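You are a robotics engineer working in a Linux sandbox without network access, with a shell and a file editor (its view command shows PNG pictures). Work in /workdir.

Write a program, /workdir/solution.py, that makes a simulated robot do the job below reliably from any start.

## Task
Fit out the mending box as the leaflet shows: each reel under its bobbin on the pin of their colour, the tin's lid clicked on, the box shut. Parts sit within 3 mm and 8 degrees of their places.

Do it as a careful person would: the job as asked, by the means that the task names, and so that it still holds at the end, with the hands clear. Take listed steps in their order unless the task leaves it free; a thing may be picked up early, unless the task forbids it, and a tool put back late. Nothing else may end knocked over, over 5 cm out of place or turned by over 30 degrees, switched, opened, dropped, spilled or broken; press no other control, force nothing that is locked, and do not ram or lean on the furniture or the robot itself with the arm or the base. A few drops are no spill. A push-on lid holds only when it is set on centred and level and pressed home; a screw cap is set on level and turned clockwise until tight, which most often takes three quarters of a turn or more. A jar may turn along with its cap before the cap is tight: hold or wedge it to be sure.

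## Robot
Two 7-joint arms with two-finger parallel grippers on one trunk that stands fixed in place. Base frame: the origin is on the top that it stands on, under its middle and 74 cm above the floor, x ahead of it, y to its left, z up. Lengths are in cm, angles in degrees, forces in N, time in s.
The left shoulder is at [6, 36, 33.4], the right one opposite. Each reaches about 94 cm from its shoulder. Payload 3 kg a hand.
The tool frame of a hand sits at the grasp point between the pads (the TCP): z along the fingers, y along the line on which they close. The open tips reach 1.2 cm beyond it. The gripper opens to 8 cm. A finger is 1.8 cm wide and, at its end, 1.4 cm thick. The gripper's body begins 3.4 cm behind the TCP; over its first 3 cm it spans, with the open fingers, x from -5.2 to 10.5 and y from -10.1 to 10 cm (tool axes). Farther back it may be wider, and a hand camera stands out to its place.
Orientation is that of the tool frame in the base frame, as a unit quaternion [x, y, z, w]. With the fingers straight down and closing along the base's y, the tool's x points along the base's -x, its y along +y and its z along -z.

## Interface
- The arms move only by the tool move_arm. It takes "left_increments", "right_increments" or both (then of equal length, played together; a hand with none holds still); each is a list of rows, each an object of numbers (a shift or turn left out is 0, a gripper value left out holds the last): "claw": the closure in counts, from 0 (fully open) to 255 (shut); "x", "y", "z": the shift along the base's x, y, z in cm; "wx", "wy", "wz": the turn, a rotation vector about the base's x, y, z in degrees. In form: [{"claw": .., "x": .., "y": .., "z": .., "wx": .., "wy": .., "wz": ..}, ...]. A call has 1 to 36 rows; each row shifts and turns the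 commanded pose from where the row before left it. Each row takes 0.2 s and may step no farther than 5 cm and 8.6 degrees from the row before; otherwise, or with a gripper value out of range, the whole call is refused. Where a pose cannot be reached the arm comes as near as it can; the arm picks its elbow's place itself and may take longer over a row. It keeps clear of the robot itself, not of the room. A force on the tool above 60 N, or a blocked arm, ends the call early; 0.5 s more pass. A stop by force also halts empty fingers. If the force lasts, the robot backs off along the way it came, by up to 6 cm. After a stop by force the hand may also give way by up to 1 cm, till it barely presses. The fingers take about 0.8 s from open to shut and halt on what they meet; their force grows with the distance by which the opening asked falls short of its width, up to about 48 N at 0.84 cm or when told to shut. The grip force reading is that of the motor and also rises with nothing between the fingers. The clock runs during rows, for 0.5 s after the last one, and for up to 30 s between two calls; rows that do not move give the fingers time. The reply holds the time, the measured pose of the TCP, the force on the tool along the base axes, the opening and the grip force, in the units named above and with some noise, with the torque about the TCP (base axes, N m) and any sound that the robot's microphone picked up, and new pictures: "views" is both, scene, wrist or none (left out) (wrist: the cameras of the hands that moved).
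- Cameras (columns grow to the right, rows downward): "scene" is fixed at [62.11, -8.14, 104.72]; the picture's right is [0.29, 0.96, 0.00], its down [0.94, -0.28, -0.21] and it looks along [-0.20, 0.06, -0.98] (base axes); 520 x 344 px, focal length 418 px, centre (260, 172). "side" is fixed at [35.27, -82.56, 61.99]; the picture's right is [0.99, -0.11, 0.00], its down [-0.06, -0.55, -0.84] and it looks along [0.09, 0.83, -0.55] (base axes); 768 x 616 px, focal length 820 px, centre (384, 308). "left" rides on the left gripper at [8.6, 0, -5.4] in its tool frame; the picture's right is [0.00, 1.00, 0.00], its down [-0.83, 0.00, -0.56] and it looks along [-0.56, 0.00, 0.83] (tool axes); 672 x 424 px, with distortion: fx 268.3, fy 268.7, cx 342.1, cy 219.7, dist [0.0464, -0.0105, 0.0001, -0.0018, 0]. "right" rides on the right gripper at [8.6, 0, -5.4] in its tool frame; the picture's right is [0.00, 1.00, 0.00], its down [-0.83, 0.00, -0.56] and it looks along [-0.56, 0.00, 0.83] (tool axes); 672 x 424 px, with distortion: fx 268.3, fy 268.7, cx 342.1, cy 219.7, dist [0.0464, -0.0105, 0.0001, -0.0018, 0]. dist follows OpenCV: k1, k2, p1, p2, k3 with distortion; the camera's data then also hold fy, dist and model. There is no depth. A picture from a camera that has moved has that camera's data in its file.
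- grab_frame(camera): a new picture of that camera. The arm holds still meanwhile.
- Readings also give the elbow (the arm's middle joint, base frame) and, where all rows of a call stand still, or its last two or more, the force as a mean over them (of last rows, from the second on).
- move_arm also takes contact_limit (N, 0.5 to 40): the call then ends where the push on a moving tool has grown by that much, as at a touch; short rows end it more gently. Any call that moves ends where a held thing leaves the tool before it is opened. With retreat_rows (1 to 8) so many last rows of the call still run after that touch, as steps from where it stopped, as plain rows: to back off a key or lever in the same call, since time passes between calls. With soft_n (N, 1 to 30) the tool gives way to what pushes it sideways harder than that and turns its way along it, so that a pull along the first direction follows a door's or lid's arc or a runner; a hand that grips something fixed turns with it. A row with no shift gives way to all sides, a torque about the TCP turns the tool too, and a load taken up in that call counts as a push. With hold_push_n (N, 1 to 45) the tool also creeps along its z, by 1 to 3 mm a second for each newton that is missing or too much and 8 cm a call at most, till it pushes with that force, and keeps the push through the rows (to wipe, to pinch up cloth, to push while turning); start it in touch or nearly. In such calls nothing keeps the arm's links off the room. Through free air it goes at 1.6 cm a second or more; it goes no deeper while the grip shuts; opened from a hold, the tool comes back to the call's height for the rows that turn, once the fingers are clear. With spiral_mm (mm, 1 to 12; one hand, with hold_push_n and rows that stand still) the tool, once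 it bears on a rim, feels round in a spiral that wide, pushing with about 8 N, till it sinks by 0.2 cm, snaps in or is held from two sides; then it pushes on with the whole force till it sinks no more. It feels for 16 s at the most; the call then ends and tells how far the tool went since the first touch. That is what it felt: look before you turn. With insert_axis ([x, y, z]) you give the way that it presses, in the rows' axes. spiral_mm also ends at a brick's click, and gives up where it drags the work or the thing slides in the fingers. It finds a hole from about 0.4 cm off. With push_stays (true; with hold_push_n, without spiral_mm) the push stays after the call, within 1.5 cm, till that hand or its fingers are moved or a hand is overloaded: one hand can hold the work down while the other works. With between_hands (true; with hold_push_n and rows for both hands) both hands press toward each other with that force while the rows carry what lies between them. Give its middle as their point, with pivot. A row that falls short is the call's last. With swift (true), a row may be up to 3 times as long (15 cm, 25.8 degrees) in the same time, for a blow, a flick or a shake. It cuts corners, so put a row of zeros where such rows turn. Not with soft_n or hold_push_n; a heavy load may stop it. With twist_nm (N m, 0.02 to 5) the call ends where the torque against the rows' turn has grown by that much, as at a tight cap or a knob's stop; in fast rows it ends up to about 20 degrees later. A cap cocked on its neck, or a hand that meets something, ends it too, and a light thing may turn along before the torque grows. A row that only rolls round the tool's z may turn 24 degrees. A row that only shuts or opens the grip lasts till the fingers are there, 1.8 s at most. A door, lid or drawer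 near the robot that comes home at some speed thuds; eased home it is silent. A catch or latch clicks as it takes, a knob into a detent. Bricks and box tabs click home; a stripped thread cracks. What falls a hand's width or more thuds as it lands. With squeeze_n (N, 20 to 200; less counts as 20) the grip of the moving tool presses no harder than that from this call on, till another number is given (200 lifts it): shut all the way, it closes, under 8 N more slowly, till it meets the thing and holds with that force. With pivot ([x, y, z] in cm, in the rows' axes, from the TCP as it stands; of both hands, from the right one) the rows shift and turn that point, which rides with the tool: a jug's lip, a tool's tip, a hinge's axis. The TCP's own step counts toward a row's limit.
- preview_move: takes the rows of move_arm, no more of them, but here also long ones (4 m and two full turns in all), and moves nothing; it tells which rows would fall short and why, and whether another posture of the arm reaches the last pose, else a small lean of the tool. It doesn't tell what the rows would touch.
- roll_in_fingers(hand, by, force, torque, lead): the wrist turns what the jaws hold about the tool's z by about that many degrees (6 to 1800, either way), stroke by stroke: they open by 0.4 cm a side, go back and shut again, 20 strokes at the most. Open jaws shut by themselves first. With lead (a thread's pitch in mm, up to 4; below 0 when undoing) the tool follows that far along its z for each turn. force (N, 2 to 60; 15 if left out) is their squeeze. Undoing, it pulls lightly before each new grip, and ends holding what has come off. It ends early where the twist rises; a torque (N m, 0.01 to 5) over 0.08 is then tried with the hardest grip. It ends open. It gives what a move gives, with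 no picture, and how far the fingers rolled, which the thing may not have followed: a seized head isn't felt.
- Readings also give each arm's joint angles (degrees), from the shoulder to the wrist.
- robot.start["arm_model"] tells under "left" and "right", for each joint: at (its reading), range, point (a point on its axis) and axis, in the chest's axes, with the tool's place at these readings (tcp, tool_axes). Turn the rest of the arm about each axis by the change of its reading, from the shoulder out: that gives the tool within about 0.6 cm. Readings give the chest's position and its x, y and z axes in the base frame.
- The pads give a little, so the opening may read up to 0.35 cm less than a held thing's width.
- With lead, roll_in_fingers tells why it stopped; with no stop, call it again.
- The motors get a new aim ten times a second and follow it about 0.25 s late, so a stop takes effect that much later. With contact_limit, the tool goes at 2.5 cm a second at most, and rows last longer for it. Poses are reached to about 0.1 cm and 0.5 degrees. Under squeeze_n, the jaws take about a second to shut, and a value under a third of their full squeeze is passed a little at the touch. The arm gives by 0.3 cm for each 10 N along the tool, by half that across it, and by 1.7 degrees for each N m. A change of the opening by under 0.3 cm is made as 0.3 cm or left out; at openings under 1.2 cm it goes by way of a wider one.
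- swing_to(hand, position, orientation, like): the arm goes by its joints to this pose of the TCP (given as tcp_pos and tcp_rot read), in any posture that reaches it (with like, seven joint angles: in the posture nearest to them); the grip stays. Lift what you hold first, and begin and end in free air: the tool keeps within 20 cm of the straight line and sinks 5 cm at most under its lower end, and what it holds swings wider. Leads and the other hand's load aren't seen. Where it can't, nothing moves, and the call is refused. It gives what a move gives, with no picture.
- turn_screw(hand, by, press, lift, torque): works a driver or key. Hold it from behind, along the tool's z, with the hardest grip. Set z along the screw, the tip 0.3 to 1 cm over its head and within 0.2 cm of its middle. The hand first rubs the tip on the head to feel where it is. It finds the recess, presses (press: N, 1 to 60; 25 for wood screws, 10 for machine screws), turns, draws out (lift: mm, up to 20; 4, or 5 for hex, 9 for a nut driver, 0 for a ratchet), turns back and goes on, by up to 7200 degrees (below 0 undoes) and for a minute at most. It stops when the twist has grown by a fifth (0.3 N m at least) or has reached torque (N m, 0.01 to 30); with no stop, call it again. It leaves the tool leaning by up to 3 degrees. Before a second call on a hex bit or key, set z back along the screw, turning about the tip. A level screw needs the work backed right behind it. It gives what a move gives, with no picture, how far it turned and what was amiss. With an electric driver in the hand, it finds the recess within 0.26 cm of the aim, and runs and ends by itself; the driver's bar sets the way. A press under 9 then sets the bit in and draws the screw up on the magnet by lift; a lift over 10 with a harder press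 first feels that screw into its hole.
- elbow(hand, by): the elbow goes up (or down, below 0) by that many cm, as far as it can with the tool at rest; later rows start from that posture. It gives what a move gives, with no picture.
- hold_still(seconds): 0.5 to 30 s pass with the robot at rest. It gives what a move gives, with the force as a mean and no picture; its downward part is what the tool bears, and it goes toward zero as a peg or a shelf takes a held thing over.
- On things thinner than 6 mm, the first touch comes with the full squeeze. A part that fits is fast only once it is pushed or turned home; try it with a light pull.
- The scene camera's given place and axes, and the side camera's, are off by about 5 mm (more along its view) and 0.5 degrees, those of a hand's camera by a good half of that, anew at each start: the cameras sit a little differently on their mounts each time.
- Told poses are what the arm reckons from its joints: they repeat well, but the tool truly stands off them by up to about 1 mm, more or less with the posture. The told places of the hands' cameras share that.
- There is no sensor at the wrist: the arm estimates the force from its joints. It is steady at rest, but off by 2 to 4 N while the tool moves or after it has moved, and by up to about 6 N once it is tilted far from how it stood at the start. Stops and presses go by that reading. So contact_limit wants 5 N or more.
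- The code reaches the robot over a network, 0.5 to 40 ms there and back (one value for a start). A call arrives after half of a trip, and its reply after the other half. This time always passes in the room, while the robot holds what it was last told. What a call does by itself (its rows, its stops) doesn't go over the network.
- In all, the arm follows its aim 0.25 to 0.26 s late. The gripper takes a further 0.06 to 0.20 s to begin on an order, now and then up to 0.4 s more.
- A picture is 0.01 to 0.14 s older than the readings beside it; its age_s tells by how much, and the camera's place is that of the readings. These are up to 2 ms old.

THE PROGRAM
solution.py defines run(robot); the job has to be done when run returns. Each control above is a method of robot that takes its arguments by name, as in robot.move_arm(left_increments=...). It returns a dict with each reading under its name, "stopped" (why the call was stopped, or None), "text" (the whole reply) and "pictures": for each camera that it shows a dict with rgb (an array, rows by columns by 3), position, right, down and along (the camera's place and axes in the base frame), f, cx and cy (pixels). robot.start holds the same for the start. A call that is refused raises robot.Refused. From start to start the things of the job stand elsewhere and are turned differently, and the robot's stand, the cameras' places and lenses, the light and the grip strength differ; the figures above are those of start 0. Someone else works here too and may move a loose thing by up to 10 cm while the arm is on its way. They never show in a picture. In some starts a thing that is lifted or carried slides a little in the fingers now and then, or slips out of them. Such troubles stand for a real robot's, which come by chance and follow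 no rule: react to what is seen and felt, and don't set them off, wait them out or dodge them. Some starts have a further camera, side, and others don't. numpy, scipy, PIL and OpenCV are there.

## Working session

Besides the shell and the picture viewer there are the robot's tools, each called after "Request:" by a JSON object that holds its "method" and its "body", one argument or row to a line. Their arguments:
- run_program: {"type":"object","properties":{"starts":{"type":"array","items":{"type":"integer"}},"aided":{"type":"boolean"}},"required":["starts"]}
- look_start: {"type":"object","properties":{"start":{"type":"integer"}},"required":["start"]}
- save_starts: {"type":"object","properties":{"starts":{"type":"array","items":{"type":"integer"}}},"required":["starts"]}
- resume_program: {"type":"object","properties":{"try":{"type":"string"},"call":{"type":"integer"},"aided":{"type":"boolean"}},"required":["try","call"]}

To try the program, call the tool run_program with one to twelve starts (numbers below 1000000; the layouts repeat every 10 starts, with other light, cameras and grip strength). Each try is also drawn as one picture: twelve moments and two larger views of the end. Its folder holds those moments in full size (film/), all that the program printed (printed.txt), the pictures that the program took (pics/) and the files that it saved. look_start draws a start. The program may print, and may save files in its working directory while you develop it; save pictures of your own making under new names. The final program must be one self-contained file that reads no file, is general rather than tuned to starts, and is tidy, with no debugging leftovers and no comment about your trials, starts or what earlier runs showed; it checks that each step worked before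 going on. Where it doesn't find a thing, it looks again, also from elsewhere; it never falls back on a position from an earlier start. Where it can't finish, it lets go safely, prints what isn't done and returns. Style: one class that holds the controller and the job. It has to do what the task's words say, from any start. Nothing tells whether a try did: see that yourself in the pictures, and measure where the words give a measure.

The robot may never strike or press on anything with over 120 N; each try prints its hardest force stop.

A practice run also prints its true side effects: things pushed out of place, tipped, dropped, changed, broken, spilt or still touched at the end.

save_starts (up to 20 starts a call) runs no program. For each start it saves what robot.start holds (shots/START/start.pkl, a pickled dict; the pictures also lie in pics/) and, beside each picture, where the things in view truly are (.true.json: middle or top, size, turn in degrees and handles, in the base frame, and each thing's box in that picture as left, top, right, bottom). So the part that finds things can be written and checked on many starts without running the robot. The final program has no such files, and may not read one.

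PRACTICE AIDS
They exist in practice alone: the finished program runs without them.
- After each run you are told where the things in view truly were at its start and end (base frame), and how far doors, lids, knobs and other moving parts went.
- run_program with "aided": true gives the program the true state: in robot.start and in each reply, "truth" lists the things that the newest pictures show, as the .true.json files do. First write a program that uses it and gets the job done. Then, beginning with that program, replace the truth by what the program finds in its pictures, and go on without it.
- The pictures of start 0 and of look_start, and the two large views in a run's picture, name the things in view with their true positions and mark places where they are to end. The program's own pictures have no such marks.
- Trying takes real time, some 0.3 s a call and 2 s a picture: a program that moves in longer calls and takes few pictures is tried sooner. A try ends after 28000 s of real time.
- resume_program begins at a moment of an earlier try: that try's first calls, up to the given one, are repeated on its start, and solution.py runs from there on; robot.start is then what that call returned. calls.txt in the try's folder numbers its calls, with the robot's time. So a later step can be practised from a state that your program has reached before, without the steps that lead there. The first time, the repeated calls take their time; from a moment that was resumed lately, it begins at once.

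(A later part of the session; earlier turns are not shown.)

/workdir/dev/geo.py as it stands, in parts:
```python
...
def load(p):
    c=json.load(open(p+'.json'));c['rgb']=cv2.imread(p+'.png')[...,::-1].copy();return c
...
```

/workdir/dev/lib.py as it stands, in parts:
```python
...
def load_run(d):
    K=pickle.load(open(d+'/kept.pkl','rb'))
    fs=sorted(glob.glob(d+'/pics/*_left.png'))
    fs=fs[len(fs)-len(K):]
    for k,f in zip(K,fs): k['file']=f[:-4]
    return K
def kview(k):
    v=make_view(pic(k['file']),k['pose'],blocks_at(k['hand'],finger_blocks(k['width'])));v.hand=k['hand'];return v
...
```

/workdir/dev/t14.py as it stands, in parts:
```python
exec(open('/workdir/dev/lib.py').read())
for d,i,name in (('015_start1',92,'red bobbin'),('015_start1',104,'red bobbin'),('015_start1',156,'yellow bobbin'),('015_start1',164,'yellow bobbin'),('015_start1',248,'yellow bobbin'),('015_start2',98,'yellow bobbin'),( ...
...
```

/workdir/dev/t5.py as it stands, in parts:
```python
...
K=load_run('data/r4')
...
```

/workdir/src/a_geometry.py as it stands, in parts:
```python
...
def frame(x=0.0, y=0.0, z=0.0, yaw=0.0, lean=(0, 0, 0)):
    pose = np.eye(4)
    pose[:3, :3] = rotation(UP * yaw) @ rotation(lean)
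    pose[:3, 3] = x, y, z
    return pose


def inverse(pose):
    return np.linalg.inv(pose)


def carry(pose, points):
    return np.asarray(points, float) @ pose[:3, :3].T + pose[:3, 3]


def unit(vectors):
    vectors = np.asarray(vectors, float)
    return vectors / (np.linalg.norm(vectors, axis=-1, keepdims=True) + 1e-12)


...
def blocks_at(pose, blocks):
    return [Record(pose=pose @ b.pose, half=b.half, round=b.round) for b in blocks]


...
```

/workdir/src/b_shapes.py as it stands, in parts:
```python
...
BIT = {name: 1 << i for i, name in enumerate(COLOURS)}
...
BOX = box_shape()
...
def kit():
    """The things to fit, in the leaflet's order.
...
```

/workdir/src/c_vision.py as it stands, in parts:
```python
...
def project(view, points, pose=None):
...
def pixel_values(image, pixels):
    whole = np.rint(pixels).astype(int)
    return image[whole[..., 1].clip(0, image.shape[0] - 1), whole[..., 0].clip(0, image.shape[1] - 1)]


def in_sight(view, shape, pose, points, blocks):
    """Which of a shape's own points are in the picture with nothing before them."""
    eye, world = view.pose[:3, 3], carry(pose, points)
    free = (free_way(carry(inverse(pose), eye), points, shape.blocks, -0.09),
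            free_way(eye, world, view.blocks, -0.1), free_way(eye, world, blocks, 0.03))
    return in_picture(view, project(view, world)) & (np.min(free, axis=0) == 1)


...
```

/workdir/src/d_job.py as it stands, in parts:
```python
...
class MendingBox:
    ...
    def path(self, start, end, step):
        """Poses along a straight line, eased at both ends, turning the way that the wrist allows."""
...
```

View /workdir/dev/a.png

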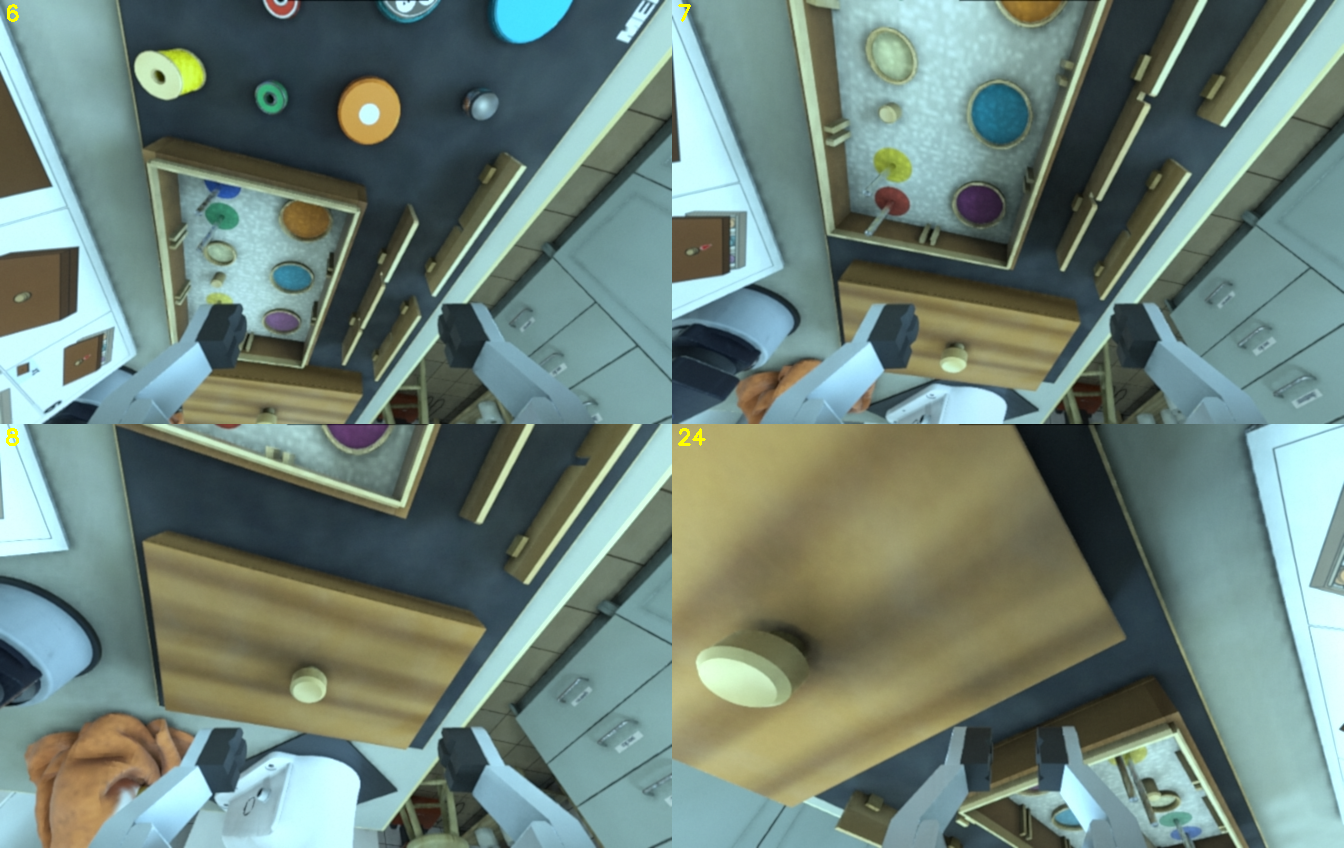

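```bash
cd /workdir; cat src/c_vision.py
```

```text
# ------------------------------------------------------------------ vision

def camera_pose(picture):
    left, _, right = np.linalg.svd(np.array([picture[k] for k in ("right", "down", "along")], float).T)
    pose = frame(*picture["position"])
    pose[:3, :3] = left @ right
    return pose


def make_view(picture, pose, blocks=()):
    """A picture with its camera, its colour names, its edge directions and what stands before it."""
    image = np.asarray(picture["rgb"], np.float32)
    smooth = cv2.GaussianBlur(image, (0, 0), 0.7)
    hue, saturation, value = cv2.split(cv2.cvtColor(smooth / 255, cv2.COLOR_RGB2HSV))
    names = np.zeros(hue.shape, np.int32)
    ground = cv2.medianBlur(np.uint8(255 * value.clip(0, 1)), 101) / 255
    for name, (h0, h1, s0, s1, darkest) in COLOURS.items():
        lit = abs(value - ground) > 0.04 + 0.2 * ground if darkest is None else value >= darkest
        names += BIT[name] * (((hue - h0) % 360 <= h1 - h0) & (saturation >= s0) & (saturation <= s1) & lit)
    gx, gy = cv2.Scharr(smooth, -1, 1, 0) / 32, cv2.Scharr(smooth, -1, 0, 1) / 32
    xx, xy, yy = (gx * gx).sum(2), (gx * gy).sum(2), (gy * gy).sum(2)
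    grain = max(9.0, 6 * float(np.percentile(xx + yy, 30)))
    level = cv2.dilate(xx + yy, np.ones((3, 3), np.uint8)) + grain
    return Record(image=image, names=names, lines={0: np.dstack([xx - yy, 2 * xy]) / level[..., None]},
                  grain=np.sqrt(grain), pose=pose, blocks=list(blocks), depth=np.full((1, 1), np.inf),
                  focal=np.array([picture["f"], picture.get("fy", picture["f"])], float),
                  centre=np.array([picture["cx"], picture["cy"]], float),
                  dist=np.array(picture.get("dist", np.zeros(5)), float))


def project(view, points, pose=None):
    pose = view.pose if pose is None else pose
    local = (points - pose[:3, 3]) @ pose[:3, :3]
    depth = np.maximum(local[..., 2], 0.05)
    x, y = np.clip(local[..., 0] / depth, -3, 3), np.clip(local[..., 1] / depth, -3, 3)
    k1, k2, p1, p2, k3 = view.dist
    r2 = np.minimum(x * x + y * y, 4)
    gain = 1 + r2 * (k1 + r2 * (k2 + r2 * k3))
    bent = [x * gain + 2 * p1 * x * y + p2 * (r2 + 2 * x * x), y * gain + p1 * (r2 + 2 * y * y) + 2 * p2 * x * y]
    return np.stack(bent, -1) * view.focal + view.centre


def rays(view, pixels):
    lens = np.array([[view.focal[0], 0, view.centre[0]], [0, view.focal[1], view.centre[1]], [0, 0, 1]])
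    flat = cv2.undistortPoints(np.array(pixels, float).reshape(-1, 1, 2), lens, view.dist)[:, 0]
    return unit(np.c_[flat, np.ones(len(flat))]) @ view.pose[:3, :3].T


def on_level(view, pixels, z):
    """Where the pixels' rays meet the level z."""
    ways = rays(view, pixels)
    return view.pose[:3, 3] + ways * (z - view.pose[2, 3]) / np.minimum(ways[:, 2:], -1e-3)


def with_depth(view, blocks):
    """The view with, for every third pixel, the distance to the first of the blocks."""
    rows, columns = (np.arange(0, size, 3) for size in view.names.shape)
    eye = view.pose[:3, 3]
    depth = 100 * free_way(eye, eye + 100 * rays(view, grid(rows, columns)[:, ::-1]), view.blocks + blocks, 0)
    return changed(view, depth=depth.reshape(len(rows), -1))


def in_picture(view, pixels, rim=4):
    rows, columns = view.names.shape
    return np.all((pixels > rim) & (pixels < [columns - 1 - rim, rows - 1 - rim]), axis=-1)


def pixel_values(image, pixels):
    whole = np.rint(pixels).astype(int)
    return image[whole[..., 1].clip(0, image.shape[0] - 1), whole[..., 0].clip(0, image.shape[1] - 1)]


def in_sight(view, shape, pose, points, blocks):
    """Which of a shape's own points are in the picture with nothing before them."""
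    eye, world = view.pose[:3, 3], carry(pose, points)
    free = (free_way(carry(inverse(pose), eye), points, shape.blocks, -0.09),
            free_way(eye, world, view.blocks, -0.1), free_way(eye, world, blocks, 0.03))
    return in_picture(view, project(view, world)) & (np.min(free, axis=0) == 1)


def outline(view, shape, pose, blocks=()):
    """The edge rows of a shape that the view shows."""
    rows = shape.edges
    sight = unit(carry(inverse(pose), view.pose[:3, 3]) - rows[:, :3])
    one, other = (sight * rows[:, 6:9]).sum(1) > 0, (sight * rows[:, 9:12]).sum(1) > 0
    rows = rows[np.where(rows[:, 12] > 0, one | other, one ^ other) & (abs((sight * rows[:, 3:6]).sum(1)) < 0.97)]
    return rows[in_sight(view, shape, pose, rows[:, :3], blocks)]


def dim_edges_of(view, known):
    """The view with the edges of the known things, given as shapes and poses, counting for less."""
    weights = np.ones(view.names.shape, np.float32)
    for shape, pose in known:
        rows = outline(view, shape, pose)
        ends = project(view, carry(pose, rows[:, None, :3] + [[-0.3], [0.3]] * rows[:, None, 3:6]))
        cv2.polylines(weights, list(np.int32(ends.round())), False, 0.45, 4)
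    return changed(view, lines={0: view.lines[0] * weights[..., None]})


def carry_all(poses, points):
    return points @ poses[:, :3, :3].transpose(0, 2, 1) + poses[:, None, :3, 3]


def edge_pixels(view, rows, poses):
    """The pixels of edge rows under each of the poses, and the edges' directions there."""
    pixels = project(view, carry_all(poses, rows[:, :3]))
    return pixels, unit(project(view, carry_all(poses, rows[:, :3] + 0.01 * rows[:, 3:6])) - pixels)


def agreement(view, pixels, way, blur):
    """From -1 to 1, how clearly the picture has an edge along `way` at each pixel."""
    if blur not in view.lines:
        view.lines[blur] = cv2.GaussianBlur(view.lines[0], (0, 0), blur)
    lines = pixel_values(view.lines[blur], pixels) * in_picture(view, pixels, 1)[..., None]
    return lines[..., 0] * (way[..., 1] ** 2 - way[..., 0] ** 2) - lines[..., 1] * 2 * way[..., 0] * way[..., 1]


def edge_scores(view, rows, poses, blur=0):
    """For each pose, how well the rows lie on the picture's edges; all directions count alike."""
    if len(rows) == 0:
        return np.zeros(len(poses))
    parallel = (abs(rows[:, 3:6] @ rows[:, 3:6].T) > 0.9).sum(1)
    return np.average(agreement(view, *edge_pixels(view, rows, poses), blur), axis=1, weights=1 / (parallel + 10))


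def colour_scores(views, patches, poses):
    """For each pose, the share of the patches in sight that show their colour."""
    points = carry_all(poses, patches[:, :3])
    normals = patches[:, 3:6] @ poses[:, :3, :3].transpose(0, 2, 1)
    right = seen = turned_to = 0
    for view in views:
        pixels, sight = project(view, points), view.pose[:3, 3] - points
        distance = np.linalg.norm(sight, axis=2)
        facing = np.clip((sight * normals).sum(2) / distance - 0.05, 0, 0.4)
        weight = facing * in_picture(view, pixels, 0) * (distance < pixel_values(view.depth, pixels / 3))
        right += (weight * (pixel_values(view.names, pixels) & patches[:, 6].astype(int) > 0)).sum(1)
        seen, turned_to = seen + weight.sum(1), turned_to + facing.sum(1)
    return right / np.maximum(seen, 0.6 / np.sqrt(len(views)) * turned_to + 1e-6)


def trace(view, rows, pose, reach):
    """For each edge row the picture's edge within `reach` pixels: model points, pixels and normals."""
    if len(rows) == 0:
        return Record(points=np.zeros((0, 3)), pixels=np.zeros((0, 2)), normals=np.zeros((0, 2)))
    pixels, way = (part[0] for part in edge_pixels(view, rows, pose[None]))
    normals = way[:, ::-1] * [-1, 1]
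    steps = span(reach + 1, 0.25)
    profile = 0
    for aside in (-1, 0, 1):
        at = np.float32((pixels + aside * way)[:, None] + steps[:, None] * normals[:, None])
        profile += cv2.remap(view.image, at[..., 0], at[..., 1], cv2.INTER_CUBIC, borderMode=cv2.BORDER_REPLICATE) / 3
    slope, steps = np.linalg.norm(profile[:, 6:] - profile[:, :-6], axis=2), steps[4:-4]
    before, here, after = slope[:, :-2], slope[:, 1:-1], slope[:, 2:]
    merit = np.sqrt(here) * np.exp(-(steps / reach) ** 2) * (here >= before) * (here > after) * (here > 2 * view.grain)
    best = np.arange(len(rows)), merit.argmax(1)
    offset = steps[best[1]] + 0.125 * (before - after)[best] / np.minimum((before - 2 * here + after)[best], -1e-6)
    found = merit[best] > 0
    return Record(points=rows[found, :3], pixels=(pixels + offset[:, None] * normals)[found], normals=normals[found])


def misses(view, traced, pose, camera=None):
    return ((project(view, carry(pose, traced.points), camera) - traced.pixels) * traced.normals).sum(1)


def fit(views, shape, pose, slack, blocks=(), axes=np.eye(3), reaches=(3, 2, 1.5)):
    """Draw a shape's outline onto the pictures' edges.

    `slack` tells how far the pose is expected to shift along, and turn about, the given axes.
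    """
    basis = np.kron(np.eye(2), axes) * slack
    basis = basis[:, np.asarray(slack) > 0]
    change = np.zeros(basis.shape[1])

    def posed(values):
        return nudged(pose, basis @ values, shape.middle)

    def errors(values, traces):
        trial = posed(values)
        return np.concatenate([misses(view, traced, trial) for view, traced in zip(views, traces)])

    for reach in reaches:
        now = posed(change)
        traces = [trace(view, outline(view, shape, now, blocks), now, reach) for view in views]
        for _ in range(3):
            error = errors(change, traces)
            slopes = np.array([errors(change + d, traces) - error for d in 1e-3 * np.eye(len(change))]) / 1e-3
            weighted = slopes / (1 + (4 * error / reach) ** 2)
            change = change - np.linalg.solve(weighted @ slopes.T + np.eye(len(change)), weighted @ error + change)
    return posed(change)


def judge(views, shape, pose, blocks=()):
    """A sighting: the pose, and from 0 to 1 how well its edges and colours agree with the pictures."""
    marks, weights, seen = [], [], 0
    for view in views:
        rows = outline(view, shape, pose, blocks)
        patches = shape.patches[in_sight(view, shape, pose, shape.patches[:, :3], blocks)]
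        marks.append([edge_scores(view, rows, pose[None])[0], colour_scores([view], patches, pose[None])[0]])
        weights.append((len(rows) / np.linalg.norm(view.pose[:3, 3] - pose[:3, 3])) ** 2 + 1e-9)
        seen += len(rows)
    edges, colours = np.average(marks, axis=0, weights=weights) * [min(1, seen / 20), 1]
    return Record(pose=pose, edges=edges, colours=colours, score=max(edges, 0) * colours, seen=seen)


def best_of(views, shape, pose, poses, blur, blocks=()):
    """Of some poses near a given one, the one that fits the edges best."""
    scores = 0
    for view in views:
        rows = outline(view, shape, pose, blocks)
        scores += len(rows) * edge_scores(view, rows[::1 + len(rows) // 150], poses, blur)
    return poses[scores.argmax()]


def home_in(view, shape, pose, blocks=(), height=0.1):
    """Refine the rough pose of a thing at rest whose height is known to within `height`."""
    middle = carry(pose, shape.middle)
    sight = middle - view.pose[:3, 3]
    pixel = np.linalg.norm(sight) / view.focal[0]
    turns = bool(shape.symmetry) or abs(pose[2, 2]) < 0.99
    degree = np.degrees(1 / shape.half.max())
    stages = [(max(0.6, 3 * pixel), 2 * pixel, 2), (2 * pixel, 0.7 * pixel, 0.7)]
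    if shape.half[1] > 5:
        stages.insert(0, (2.5, 4 * pixel, 3))
    for reach, step, blur in stages:
        yaws = span(reach * degree, step * degree) if turns else [0]
        steps = grid(span(reach, step), span(reach, step), [0], [0], [0], yaws)
        pose = best_of([view], shape, pose, nudged_all(pose, steps, shape.middle), blur, blocks)
        if height > 0.15:
            steps = np.outer(span(height, 0.1), np.r_[sight / sight[2], 0, 0, 0])
            pose = best_of([view], shape, pose, nudged_all(pose, steps, shape.middle), blur, blocks)
    return judge([view], shape, fit([view], shape, pose, (1, 1, height / 3, 0, 0, 10 * turns), blocks), blocks)


def search(view, shape, rests, near, radius, blocks=(), height=0.1, count=4):
    """Sightings of a shape within `radius` of `near`, best first.

    `rests` are the poses, on the vertical through the origin, in which it may lie.
    """
    pixels = np.argwhere(view.names[::2, ::2] & shape.key)[:, ::-1] * 2
    if len(pixels) == 0:
        return []
    poses, scores, seeds = [], [], {}
    for rest in rests:
        anchor = carry(rest, shape.anchor)
        level = round(anchor[2], 1)
        if level not in seeds:
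            seeds[level] = seed_places(on_level(view, pixels, level)[:, :2], near[:2], radius + np.hypot(*anchor[:2]),
                                       0 if shape.symmetry else shape.half[0])
        trials = np.tile(rest, (len(seeds[level]), 1, 1))
        trials[:, :2, 3] += seeds[level] - anchor[:2]
        if len(trials):
            trials = trials[colour_scores([view], shape.patches[::5], trials) > 0.4]
        if len(trials):
            edges, spills = rim_scores(view, shape, trials)
            poses.append(trials)
            scores.append(colour_scores([view], shape.patches, trials) + 1.5 * edges - 0.3 * spills)
    if not poses:
        return []
    poses, scores = np.vstack(poses), np.concatenate(scores)
    middles = carry_all(poses, shape.middle[None])[:, 0]
    leaders, sightings = np.argsort(-scores)[:3000], []
    poses, middles, scores = poses[leaders], middles[leaders], scores[leaders] - overlaps(shape, poses[leaders], blocks)
    while len(sightings) < count and scores.max() > 0.2:
        best = scores.argmax()
        sightings.append(home_in(view, shape, poses[best], blocks, height))
        scores[np.linalg.norm(middles - middles[best], axis=1) < 1.0] = 0
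    return sorted(sightings, key=lambda sighting: -sighting.score)


def identify(views, shape, rests, near, radius, blocks):
    """The sightings from each view, checked against all the views and clear of the blocks, best first."""
    sightings = []
    for view in views:
        for sighting in search(view, shape, rests, near, radius, blocks, count=6):
            if sighting.score > 0.2:
                pose = fit(views, shape, sighting.pose, (1, 1, 0.03, 0, 0, 5 * bool(shape.symmetry)), blocks)
                gaps = distance_to(carry(pose, shape.edges[:, :3]), blocks)
                if gaps.min() > -0.25 and np.median(gaps) > 0.15:
                    sightings.append(judge(views, shape, pose, blocks))
    return sorted(sightings, key=lambda sighting: -sighting.score)


def scatter(shape, poses, spread, dice):
    """The poses, each shifted and turned at random so that the shape's rim moves by about `spread`."""
    levers = np.sqrt((shape.half ** 2).sum() - shape.half ** 2)
    steps = dice.normal(0, spread, (len(poses), 6)) * dice.random((len(poses), 1))
    turns = np.degrees(steps[:, 3:] / levers) * [1, 1, bool(shape.symmetry)]
    return nudged_all(poses, np.c_[steps[:, :3], (poses[:, :3, :3] @ turns[..., None])[..., 0]], shape.middle)


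def polish(views, shape, pose, blocks, spread=0.4):
    """Refine, in all six ways, a pose that may be off by about `spread`."""
    dice = np.random.default_rng(0)
    blocks = [block for block in blocks if distance_to(pose[:3, 3], [block]) < shape.half.max() + 7]
    for reach in np.geomspace(spread, 0.12, int(3 + 7 * spread)):
        poses = scatter(shape, np.tile(pose, (250, 1, 1)), reach, dice)
        pose = best_of(views, shape, pose, poses, min(round(0.5 + 4 * reach, 1), 4), blocks)
    if shape.symmetry:
        pose = best_of(views, shape, pose, pose @ [frame(x) for x in span(2, 0.05)], 0.7, blocks)
    return judge(views, shape, fit(views, shape, pose, (0.3, 0.3, 0.3, 8, 8, 8), blocks), blocks)


def overlaps(shape, poses, blocks):
    """For each pose, how deep the shape lies in the blocks."""
    points = shape.edges[::1 + len(shape.edges) // 16, :3]
    core = shape.half.min() - distance_to(carry_all(poses, shape.middle[None]), blocks)
    return np.c_[-distance_to(carry_all(poses, points), blocks), core - 0.5].max(1).clip(0)


def drops(shape, poses, blocks, count):
    """For each pose, how far one side of the shape is from anything that it could rest on."""
    points = carry_all(poses, shape.edges[::1 + len(shape.edges) // count, :3])
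    sides = (points - carry_all(poses, shape.middle[None])) @ radials(6).T > -0.6
    return np.where(sides, distance_to(points, blocks)[..., None], 9).min(1).max(1).clip(0, 3)


def colour_seeds(views, shape, near, turns):
    """Poses in the given turns, drawn at random where the views show a patch of the shape's key colour."""
    dice = np.random.default_rng(0)
    places, votes = near + grid(span(20, 0.5), span(20, 0.5), np.arange(0, 6 + shape.height, 0.5)), 0
    for view in views:
        pixels, key = project(view, places), np.float32(view.names & shape.key > 0)
        clear = np.linalg.norm(places - view.pose[:3, 3], axis=1) < pixel_values(view.depth, pixels / 3)
        patchy = key * (2.2 - cv2.blur(key, (int(45 * shape.half[0]),) * 2)) - 0.6
        votes += pixel_values(patchy, pixels) * clear * in_picture(view, pixels)
    odds = (votes - 1).clip(0, 2) ** 2 + 1e-9
    poses = dice.choice(turns, 60000)
    poses[:, :3, 3] = dice.choice(places, len(poses), p=odds / odds.sum()) - poses[:, :3, :3] @ shape.anchor
    poses[:, :3, 3] += dice.uniform(-0.3, 0.3, (len(poses), 3))
    return poses


def straight_edges(views, level, blocks):
    """Straight edges above a level and outside the blocks, as pairs of ends, those that the views agree on first."""
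    heights, found = level + grid(*[np.arange(0.2, 7.5, 0.15)] * 2), []
    for view in views:
        segments = cv2.createLineSegmentDetector(cv2.LSD_REFINE_NONE).detect(np.uint8(view.image[..., 1]))[0]
        for ends in segments.reshape(-1, 2, 2):
            way, ways = ends[1] - ends[0], rays(view, ends)
            if np.hypot(*way) < 40 or ways[:, 2].max() > -0.4:
                continue
            if agreement(view, np.linspace(*ends, 12), unit(way), 0).mean() < 0.45:
                continue
            tips = view.pose[:3, 3] + ways * (heights - view.pose[2, 3])[..., None] / ways[:, 2:]
            points, scores = np.linspace(tips[:, 0], tips[:, 1], 10, axis=1), 0
            for other in views:
                pixels = project(other, points)
                scores += agreement(other, pixels, unit(pixels[:, -1:] - pixels[:, :1]), 0.7).mean(1).clip(0)
            best = points[scores.argmax()]
            if np.median(distance_to(best, blocks)) > 0.2:
                found.append((scores.max() * min(np.linalg.norm(best[-1] - best[0]), 8) ** 0.3, best[[0, -1]]))
    return [ends for _, ends in sorted(found, key=lambda each: -each[0])]


def edge_seeds(shape, edges):
    """Poses of a board that put one of its long edges on one of the given edges."""
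    poses = [np.zeros((0, 4, 4))]
    for a, b in edges:
        x, y, z = b - a
        line = frame(*(a + b) / 2, np.degrees(np.arctan2(y, x)), (0, -np.degrees(np.arctan2(z, np.hypot(x, y))), 0))
        play = max(shape.half[0] - np.linalg.norm(b - a) / 2, 0) + 0.5
        rolls = np.array([line @ frame(lean=(roll, 0, 0)) for roll in range(0, 360, 12)])
        slides = np.array([frame(*at) for at in grid(span(play, 0.5), [-0.2, 0.2], [-shape.height, 0])])
        poses.append((rolls[:, None] @ slides).reshape(-1, 4, 4))
    return np.vstack(poses)


def hunt(views, shape, poses, spread, blocks, solids, count=24):
    """Sightings from seed poses that are off by about `spread`: bred by colour and silhouette, judged by their edges."""
    if len(poses) == 0:
        return []
    dice, blur = np.random.default_rng(0), max(round(2.8 * spread), 1.5)
    size = np.sqrt(shape.half.max())
    poses = poses[np.argsort(-colour_scores(views, shape.patches[::5], poses))[:12000]]
    for kept, share in ((300, 1), (150, 0.8), (60, 0.65), (40, 0.5), (count, 0)):
        edges, spills = np.mean([rim_scores(view, shape, poses, blur) for view in views], axis=0)
        scores = colour_scores(views, shape.patches, poses) + max(blur, 2) * edges - 0.4 * spills
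        scores -= 0.5 * overlaps(shape, poses, solids) + 0.2 * (drops(shape, poses, blocks, 30) - 0.8).clip(0)
        marks = np.c_[carry_all(poses, shape.middle[None])[:, 0] / size, 1.5 * poses[:, :3, 2],
                      size * poses[:, :3, 0] * bool(shape.symmetry)]
        leaders = []
        for _ in range(kept):
            leaders.append(scores.argmax())
            apart = marks - marks[leaders[-1]]
            scores -= (np.linalg.norm(apart, axis=1) < 1) + 0.03 * (np.linalg.norm(apart[:, :3], axis=1) < 1.5)
        poses = poses[leaders]
        if share:
            poses = np.vstack([poses, scatter(shape, np.repeat(poses, 4000 // kept, axis=0), share * spread, dice)])
    return [polish(views, shape, pose, blocks, 0.6 * spread) for pose in poses]


def likeliest(sightings, shape, blocks, solids):
    """The best of some sightings, marked down if little shows of it, if it lies in the solids, or if it floats."""
    poses = np.array([sighting.pose for sighting in sightings])
    marks = (1.5 - 2 * overlaps(shape, poses, solids)).clip(0, 1) * (1.25 - drops(shape, poses, blocks, 400) / 2).clip(0.5, 1)
    marked = [changed(s, score=s.score * min(1, s.seen / 200) ** 0.5 * mark) for s, mark in zip(sightings, marks)]
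    return max(marked, key=lambda sighting: sighting.score)


def seed_places(points, near, radius, grow, step=0.35):
    """The nodes of a grid within `radius` of `near` that lie within `grow` of any of the points."""
    half = int((radius + grow) / step) + 1
    cells = np.rint((points - near) / step).astype(int)
    cells = cells[np.abs(cells).max(1) <= half] + half
    marks = np.zeros((2 * half + 1,) * 2, np.uint8)
    marks[cells[:, 0], cells[:, 1]] = 1
    marks = cv2.dilate(marks, cv2.getStructuringElement(cv2.MORPH_ELLIPSE, (2 * int(grow / step) + 3,) * 2))
    offsets = (np.argwhere(marks) - half) * step
    return near + offsets[np.linalg.norm(offsets, axis=1) <= radius]


def rim_scores(view, shape, poses, blur=2):
    """For each pose, how well its silhouette lies on edges, and how much key colour spills beyond it."""
    creases = shape.edges[shape.edges[:, 5] == 0, :3]
    pixels = project(view, carry_all(poses, creases[::1 + len(creases) // 90]))
    ways = radials(16)[:, :2]
    rim = np.take_along_axis(pixels, (pixels @ ways.T).argmax(1)[..., None], axis=1)
    distance = np.linalg.norm(carry_all(poses, shape.middle[None]) - view.pose[:3, 3], axis=2)
    beyond = pixel_values(view.names, rim + 0.55 * view.focal[0] / distance[..., None] * ways)
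    chords = np.roll(rim, 1, axis=1) - rim
    on_rim = rim + np.multiply.outer([0.2, 0.5, 0.8], chords)
    edges = agreement(view, on_rim, unit(chords), blur) * (distance < pixel_values(view.depth, on_rim / 3) + shape.half[0] / 3)
    return (np.average(edges.mean(0), axis=1, weights=np.linalg.norm(chords, axis=2) + 1e-6),
            (beyond & shape.key > 0).mean(1))
```

```bash
cd /workdir; cat >> dev/lib.py <<'E'

LAYOUT={"box's lid":(-27,-5,90),'long divider':(0,-13,0),'first short divider':(11.2,-18.5,0),'second short divider':(-7.2,-18.5,0),"tin's lid":(27.5,-14,0),'tape measure':(19,-6.5,0),'pincushion':(34,-6.5,0),'button tin':(26.5,-6.5,0),'red reel':(29.4,6.5,0),'yellow reel':(18,6.5,0),'green reel':(35.1,6.5,0),'blue reel':(23.7,6.5,0),'wax cake':(34,-14,0),'thimble':(21.5,-14,0),'red bobbin':(23.7,.5,0),'yellow bobbin':(35.1,.5,0),'green bobbin':(18,.5,0),'blue bobbin':(29.4,.5,0)}
def surveys():
    """start -> (records of the four survey views, records before)"""
    f='/workdir/dev/surveys.pkl';out=pickle.load(open(f,'rb')) if __import__('os').path.exists(f) else {}
    for d in sorted(glob.glob('/workdir/runs/*_start*'),reverse=True):
        s=int(d.split('start')[-1])
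        if s in out: continue
        try: K=load_run(d)
        except Exception: continue
        for i,k in enumerate(K[:16]):
            if k.get('mat') is not None and i+3<len(K) and np.abs((inverse(k['mat'])@k['hand'])[:3,3]-[31,-6,16]).max()<.5:
                out[s]=(K[i:i+4],K[:i]);break
    pickle.dump(out,open(f,'wb'));return dict(sorted(out.items()))
E
cat > dev/t17.py <<'E'
exec(open('/workdir/dev/lib.py').read())
import collections
S=surveys();print(len(S),list(S))
D={}
for s,(ks,pre) in S.items():
    mat=ks[0]['mat'];V=[kview(k) for k in ks];T=kit()
    for t in T: x,y,yaw=LAYOUT[t.name];t.pose=mat@frame(x,y,0,yaw)
    T.append(Record(name='box',shape=BOX,pose=ks[0]['box']))
    d=collections.defaultdict(list)
    for t in T:
        blocks=sum([blocks_at(o.pose,o.shape.blocks) for o in T if o is not t],[])
        for v in V:
            P=t.shape.patches[in_sight(v,t.shape,t.pose,t.shape.patches[:,:3],blocks)]
            pts=carry(t.pose,P[:,:3]);f=(unit(v.pose[:3,3]-pts)*(P[:,3:6]@t.pose[:3,:3].T)).sum(1)
            rgb=pixel_values(cv2.GaussianBlur(v.image,(0,0),.7),project(v,pts))
            for p,ff,c,pt in zip(P,f,rgb,pts):
                if ff>.15 and np.linalg.norm(pt-v.pose[:3,3])<35: d[t.name.replace('second ','').replace('first ',''),'/'.join(n for n in BIT if BIT[n]&int(p[6])),'top' if p[5]>.7 else 'side'].append(c)
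    D[s]={k:np.array(v) for k,v in d.items()}
pickle.dump(D,open('dev/cols.pkl','wb'))
E
python3 dev/t17.py; cat > dev/t18.py <<'E'
exec(open('/workdir/dev/lib.py').read())
D=pickle.load(open('dev/cols.pkl','rb'))
W={s:np.median(d['box','pale','top'],0) for s,d in D.items()};M=np.mean([w/w.mean() for w in W.values()],0);print(M,np.std([w/w.mean() for w in W.values()],0),np.percentile([w.mean() for w in W.values()],[0,50,100]))
for k in sorted(D[32]):
    row=[]
    for wb in (0,1):
        H=[]
        for s,d in D.items():
            if k in d:
                c=np.median(d[k],0)*(M*W[s].mean()/W[s] if wb else 1)
                h=cv2.cvtColor(np.float32(c/255).reshape(1,1,3),cv2.COLOR_RGB2HSV)[0,0]
                if h[0]>340 and 'purple' not in k[1]:h[0]-=360
                H.append(h)
        H=np.array(H);row.append('h %4.0f..%4.0f sd%4.1f s %.2f..%.2f'%(H[:,0].min(),H[:,0].max(),H[:,0].std(),H[:,1].min(),H[:,1].max()))
    print('%-32s'%' '.join(k),' | '.join(row),'v %.2f..%.2f'%(H[:,2].min(),H[:,2].max()))
E
python3 dev/t18.py
```

```text
41 [0, 1, 2, 3, 4, 5, 6, 7, 8, 9, 10, 11, 12, 13, 14, 15, 16, 20, 21, 22, 23, 24, 25, 26, 27, 28, 29, 30, 31, 32, 33, 34, 35, 36, 37, 38, 39, 40, 41, 42, 43]
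[1.06 1.02 0.92] [0.05 0.03 0.05] [152.54 192.32 239.78]
blue bobbin blue side            h  208.. 232 sd 4.1 s 0.26..0.73 | h  210.. 230 sd 4.1 s 0.19..0.71 v 0.24..0.57
blue bobbin blue top             h  211.. 221 sd 2.7 s 0.07..0.77 | h  213.. 335 sd18.4 s 0.03..0.73 v 0.20..0.92
blue reel blue side              h  212.. 225 sd 2.6 s 0.65..0.85 | h  210.. 226 sd 2.9 s 0.61..0.82 v 0.39..0.86
blue reel wood top               h   27.. 100 sd11.7 s 0.16..0.54 | h   30..  63 sd 5.2 s 0.23..0.42 v 0.54..1.02
box blue top                     h  212.. 233 sd 4.8 s 0.09..0.71 | h  213.. 285 sd10.4 s 0.03..0.58 v 0.32..0.65
box green top                    h  113.. 159 sd 7.9 s 0.39..0.58 | h  124.. 141 sd 4.3 s 0.41..0.51 v 0.34..0.61
box orange top                   h   17..  39 sd 4.0 s 0.60..0.86 | h   18..  28 sd 2.5 s 0.67..0.84 v 0.36..0.74
box pale top                     h   -5.. 249 sd41.9 s 0.01..0.32 | h   45..  45 sd 0.0 s 0.14..0.14 v 0.63..1.00
box purple top                   h  278.. 343 sd10.3 s 0.35..0.60 | h  319.. 339 sd 4.2 s 0.41..0.58 v 0.17..0.35
box red top                      h   -7..  12 sd 4.7 s 0.48..0.76 | h   -6..  10 sd 4.1 s 0.59..0.73 v 0.34..0.66
box teal top                     h  155.. 194 sd 7.8 s 0.38..0.65 | h  164.. 190 sd 5.4 s 0.38..0.57 v 0.25..0.52
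box yellow top                   h   41..  74 sd 5.5 s 0.59..0.84 | h   43..  50 sd 1.9 s 0.66..0.82 v 0.57..0.99
box's lid brown top              h   13..  50 sd 6.3 s 0.32..0.71 | h   19..  31 sd 3.0 s 0.48..0.63 v 0.45..0.82
box's lid wood side              h   19..  75 sd 8.4 s 0.28..0.67 | h   25..  37 sd 2.7 s 0.44..0.59 v 0.39..0.73
box's lid wood/pale top          h   24..  98 sd11.4 s 0.20..0.55 | h   31..  61 sd 4.4 s 0.26..0.43 v 0.62..1.01
button tin pale top              h  -10.. 328 sd87.4 s 0.01..0.21 | h   11.. 325 sd77.5 s 0.01..0.15 v 0.69..1.01
button tin teal side             h  164.. 193 sd 6.6 s 0.31..0.76 | h  171.. 190 sd 4.7 s 0.27..0.75 v 0.17..0.30
green bobbin green side          h   97.. 157 sd10.6 s 0.21..0.57 | h  107.. 148 sd 7.8 s 0.19..0.53 v 0.18..0.45
green bobbin green top           h  117.. 154 sd 7.0 s 0.42..0.62 | h  127.. 141 sd 3.7 s 0.38..0.57 v 0.45..0.79
green reel green side            h  127.. 156 sd 5.8 s 0.48..0.71 | h  131.. 146 sd 4.1 s 0.45..0.65 v 0.42..0.86
green reel wood top              h   26..  88 sd 9.9 s 0.22..0.58 | h   30..  50 sd 3.3 s 0.29..0.47 v 0.54..1.01
long divider cream/ply side      h   22..  66 sd 6.8 s 0.27..0.68 | h   26..  34 sd 2.3 s 0.45..0.67 v 0.26..0.41
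long divider ply side            h   23..  99 sd11.3 s 0.16..0.55 | h   27..  37 sd 2.2 s 0.34..0.46 v 0.27..0.62
long divider ply/pale top        h   24..  87 sd 9.5 s 0.18..0.47 | h   32..  57 sd 4.9 s 0.29..0.47 v 0.53..1.00
pincushion purple side           h    8.. 358 sd81.5 s 0.14..0.37 | h    6.. 347 sd67.5 s 0.18..0.37 v 0.24..0.52
pincushion purple top            h  267.. 336 sd11.3 s 0.40..0.57 | h  309.. 326 sd 4.3 s 0.43..0.55 v 0.36..0.70
pincushion wood side             h   15.. 196 sd28.1 s 0.05..0.52 | h   13..  40 sd 4.4 s 0.03..0.43 v 0.16..0.44
red bobbin red side              h   -6..  12 sd 3.9 s 0.25..0.76 | h   -7..  10 sd 3.4 s 0.31..0.73 v 0.24..0.54
red bobbin red top               h  -12..  12 sd 4.4 s 0.24..0.77 | h   -6..  10 sd 3.5 s 0.29..0.73 v 0.27..0.93
red reel red side                h   -9..  12 sd 5.0 s 0.62..0.85 | h   -6..  11 sd 4.5 s 0.66..0.83 v 0.44..0.92
red reel wood top                h   26..  92 sd10.3 s 0.22..0.58 | h   31..  43 sd 2.5 s 0.31..0.47 v 0.52..1.01
short divider cream/ply side     h   23..  61 sd 6.0 s 0.30..0.67 | h   27..  36 sd 2.1 s 0.47..0.64 v 0.34..0.54
short divider ply side           h   24..  94 sd12.0 s 0.18..0.54 | h   28..  56 sd 4.3 s 0.27..0.47 v 0.29..0.57
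short divider ply/pale top       h   22.. 106 sd12.7 s 0.14..0.45 | h   32..  69 sd 7.8 s 0.13..0.49 v 0.57..1.04
tape measure orange side         h   19..  38 sd 4.0 s 0.67..0.88 | h   19..  35 sd 3.2 s 0.71..0.88 v 0.28..0.54
tape measure orange top          h   22..  45 sd 4.5 s 0.51..0.80 | h   24..  41 sd 3.7 s 0.52..0.80 v 0.77..1.01
tape measure pale top            h  -19.. 328 sd90.7 s 0.00..0.20 | h  -17.. 293 sd81.0 s 0.01..0.23 v 0.79..1.06
thimble steel top                h    2.. 318 sd94.2 s 0.02..0.27 | h   10.. 240 sd41.3 s 0.01..0.11 v 0.47..0.78
tin's lid teal side              h  150.. 198 sd 8.5 s 0.16..0.75 | h  164.. 190 sd 5.9 s 0.09..0.66 v 0.13..0.26
tin's lid teal top               h  171.. 194 sd 5.8 s 0.53..0.72 | h  172.. 191 sd 4.9 s 0.55..0.72 v 0.60..0.99
wax cake cream side              h   32.. 117 sd17.0 s 0.04..0.56 | h   34..  48 sd 2.6 s 0.09..0.48 v 0.20..0.51
wax cake pale top                h   37.. 240 sd35.1 s 0.00..0.35 | h   23..  92 sd15.1 s 0.04..0.34 v 0.81..1.13
yellow bobbin yellow side        h   40..  77 sd 6.6 s 0.47..0.67 | h   42..  51 sd 2.0 s 0.50..0.66 v 0.29..0.69
yellow bobbin yellow top         h   41.. 124 sd12.8 s 0.06..0.86 | h   44..  60 sd 2.8 s 0.08..0.86 v 0.19..1.01
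yellow reel wood top             h   28.. 105 sd12.3 s 0.14..0.50 | h   33..  67 sd 6.2 s 0.22..0.41 v 0.73..1.03
yellow reel yellow side          h   43..  72 sd 5.2 s 0.64..0.93 | h   45..  58 sd 3.0 s 0.64..0.92 v 0.59..1.00
```

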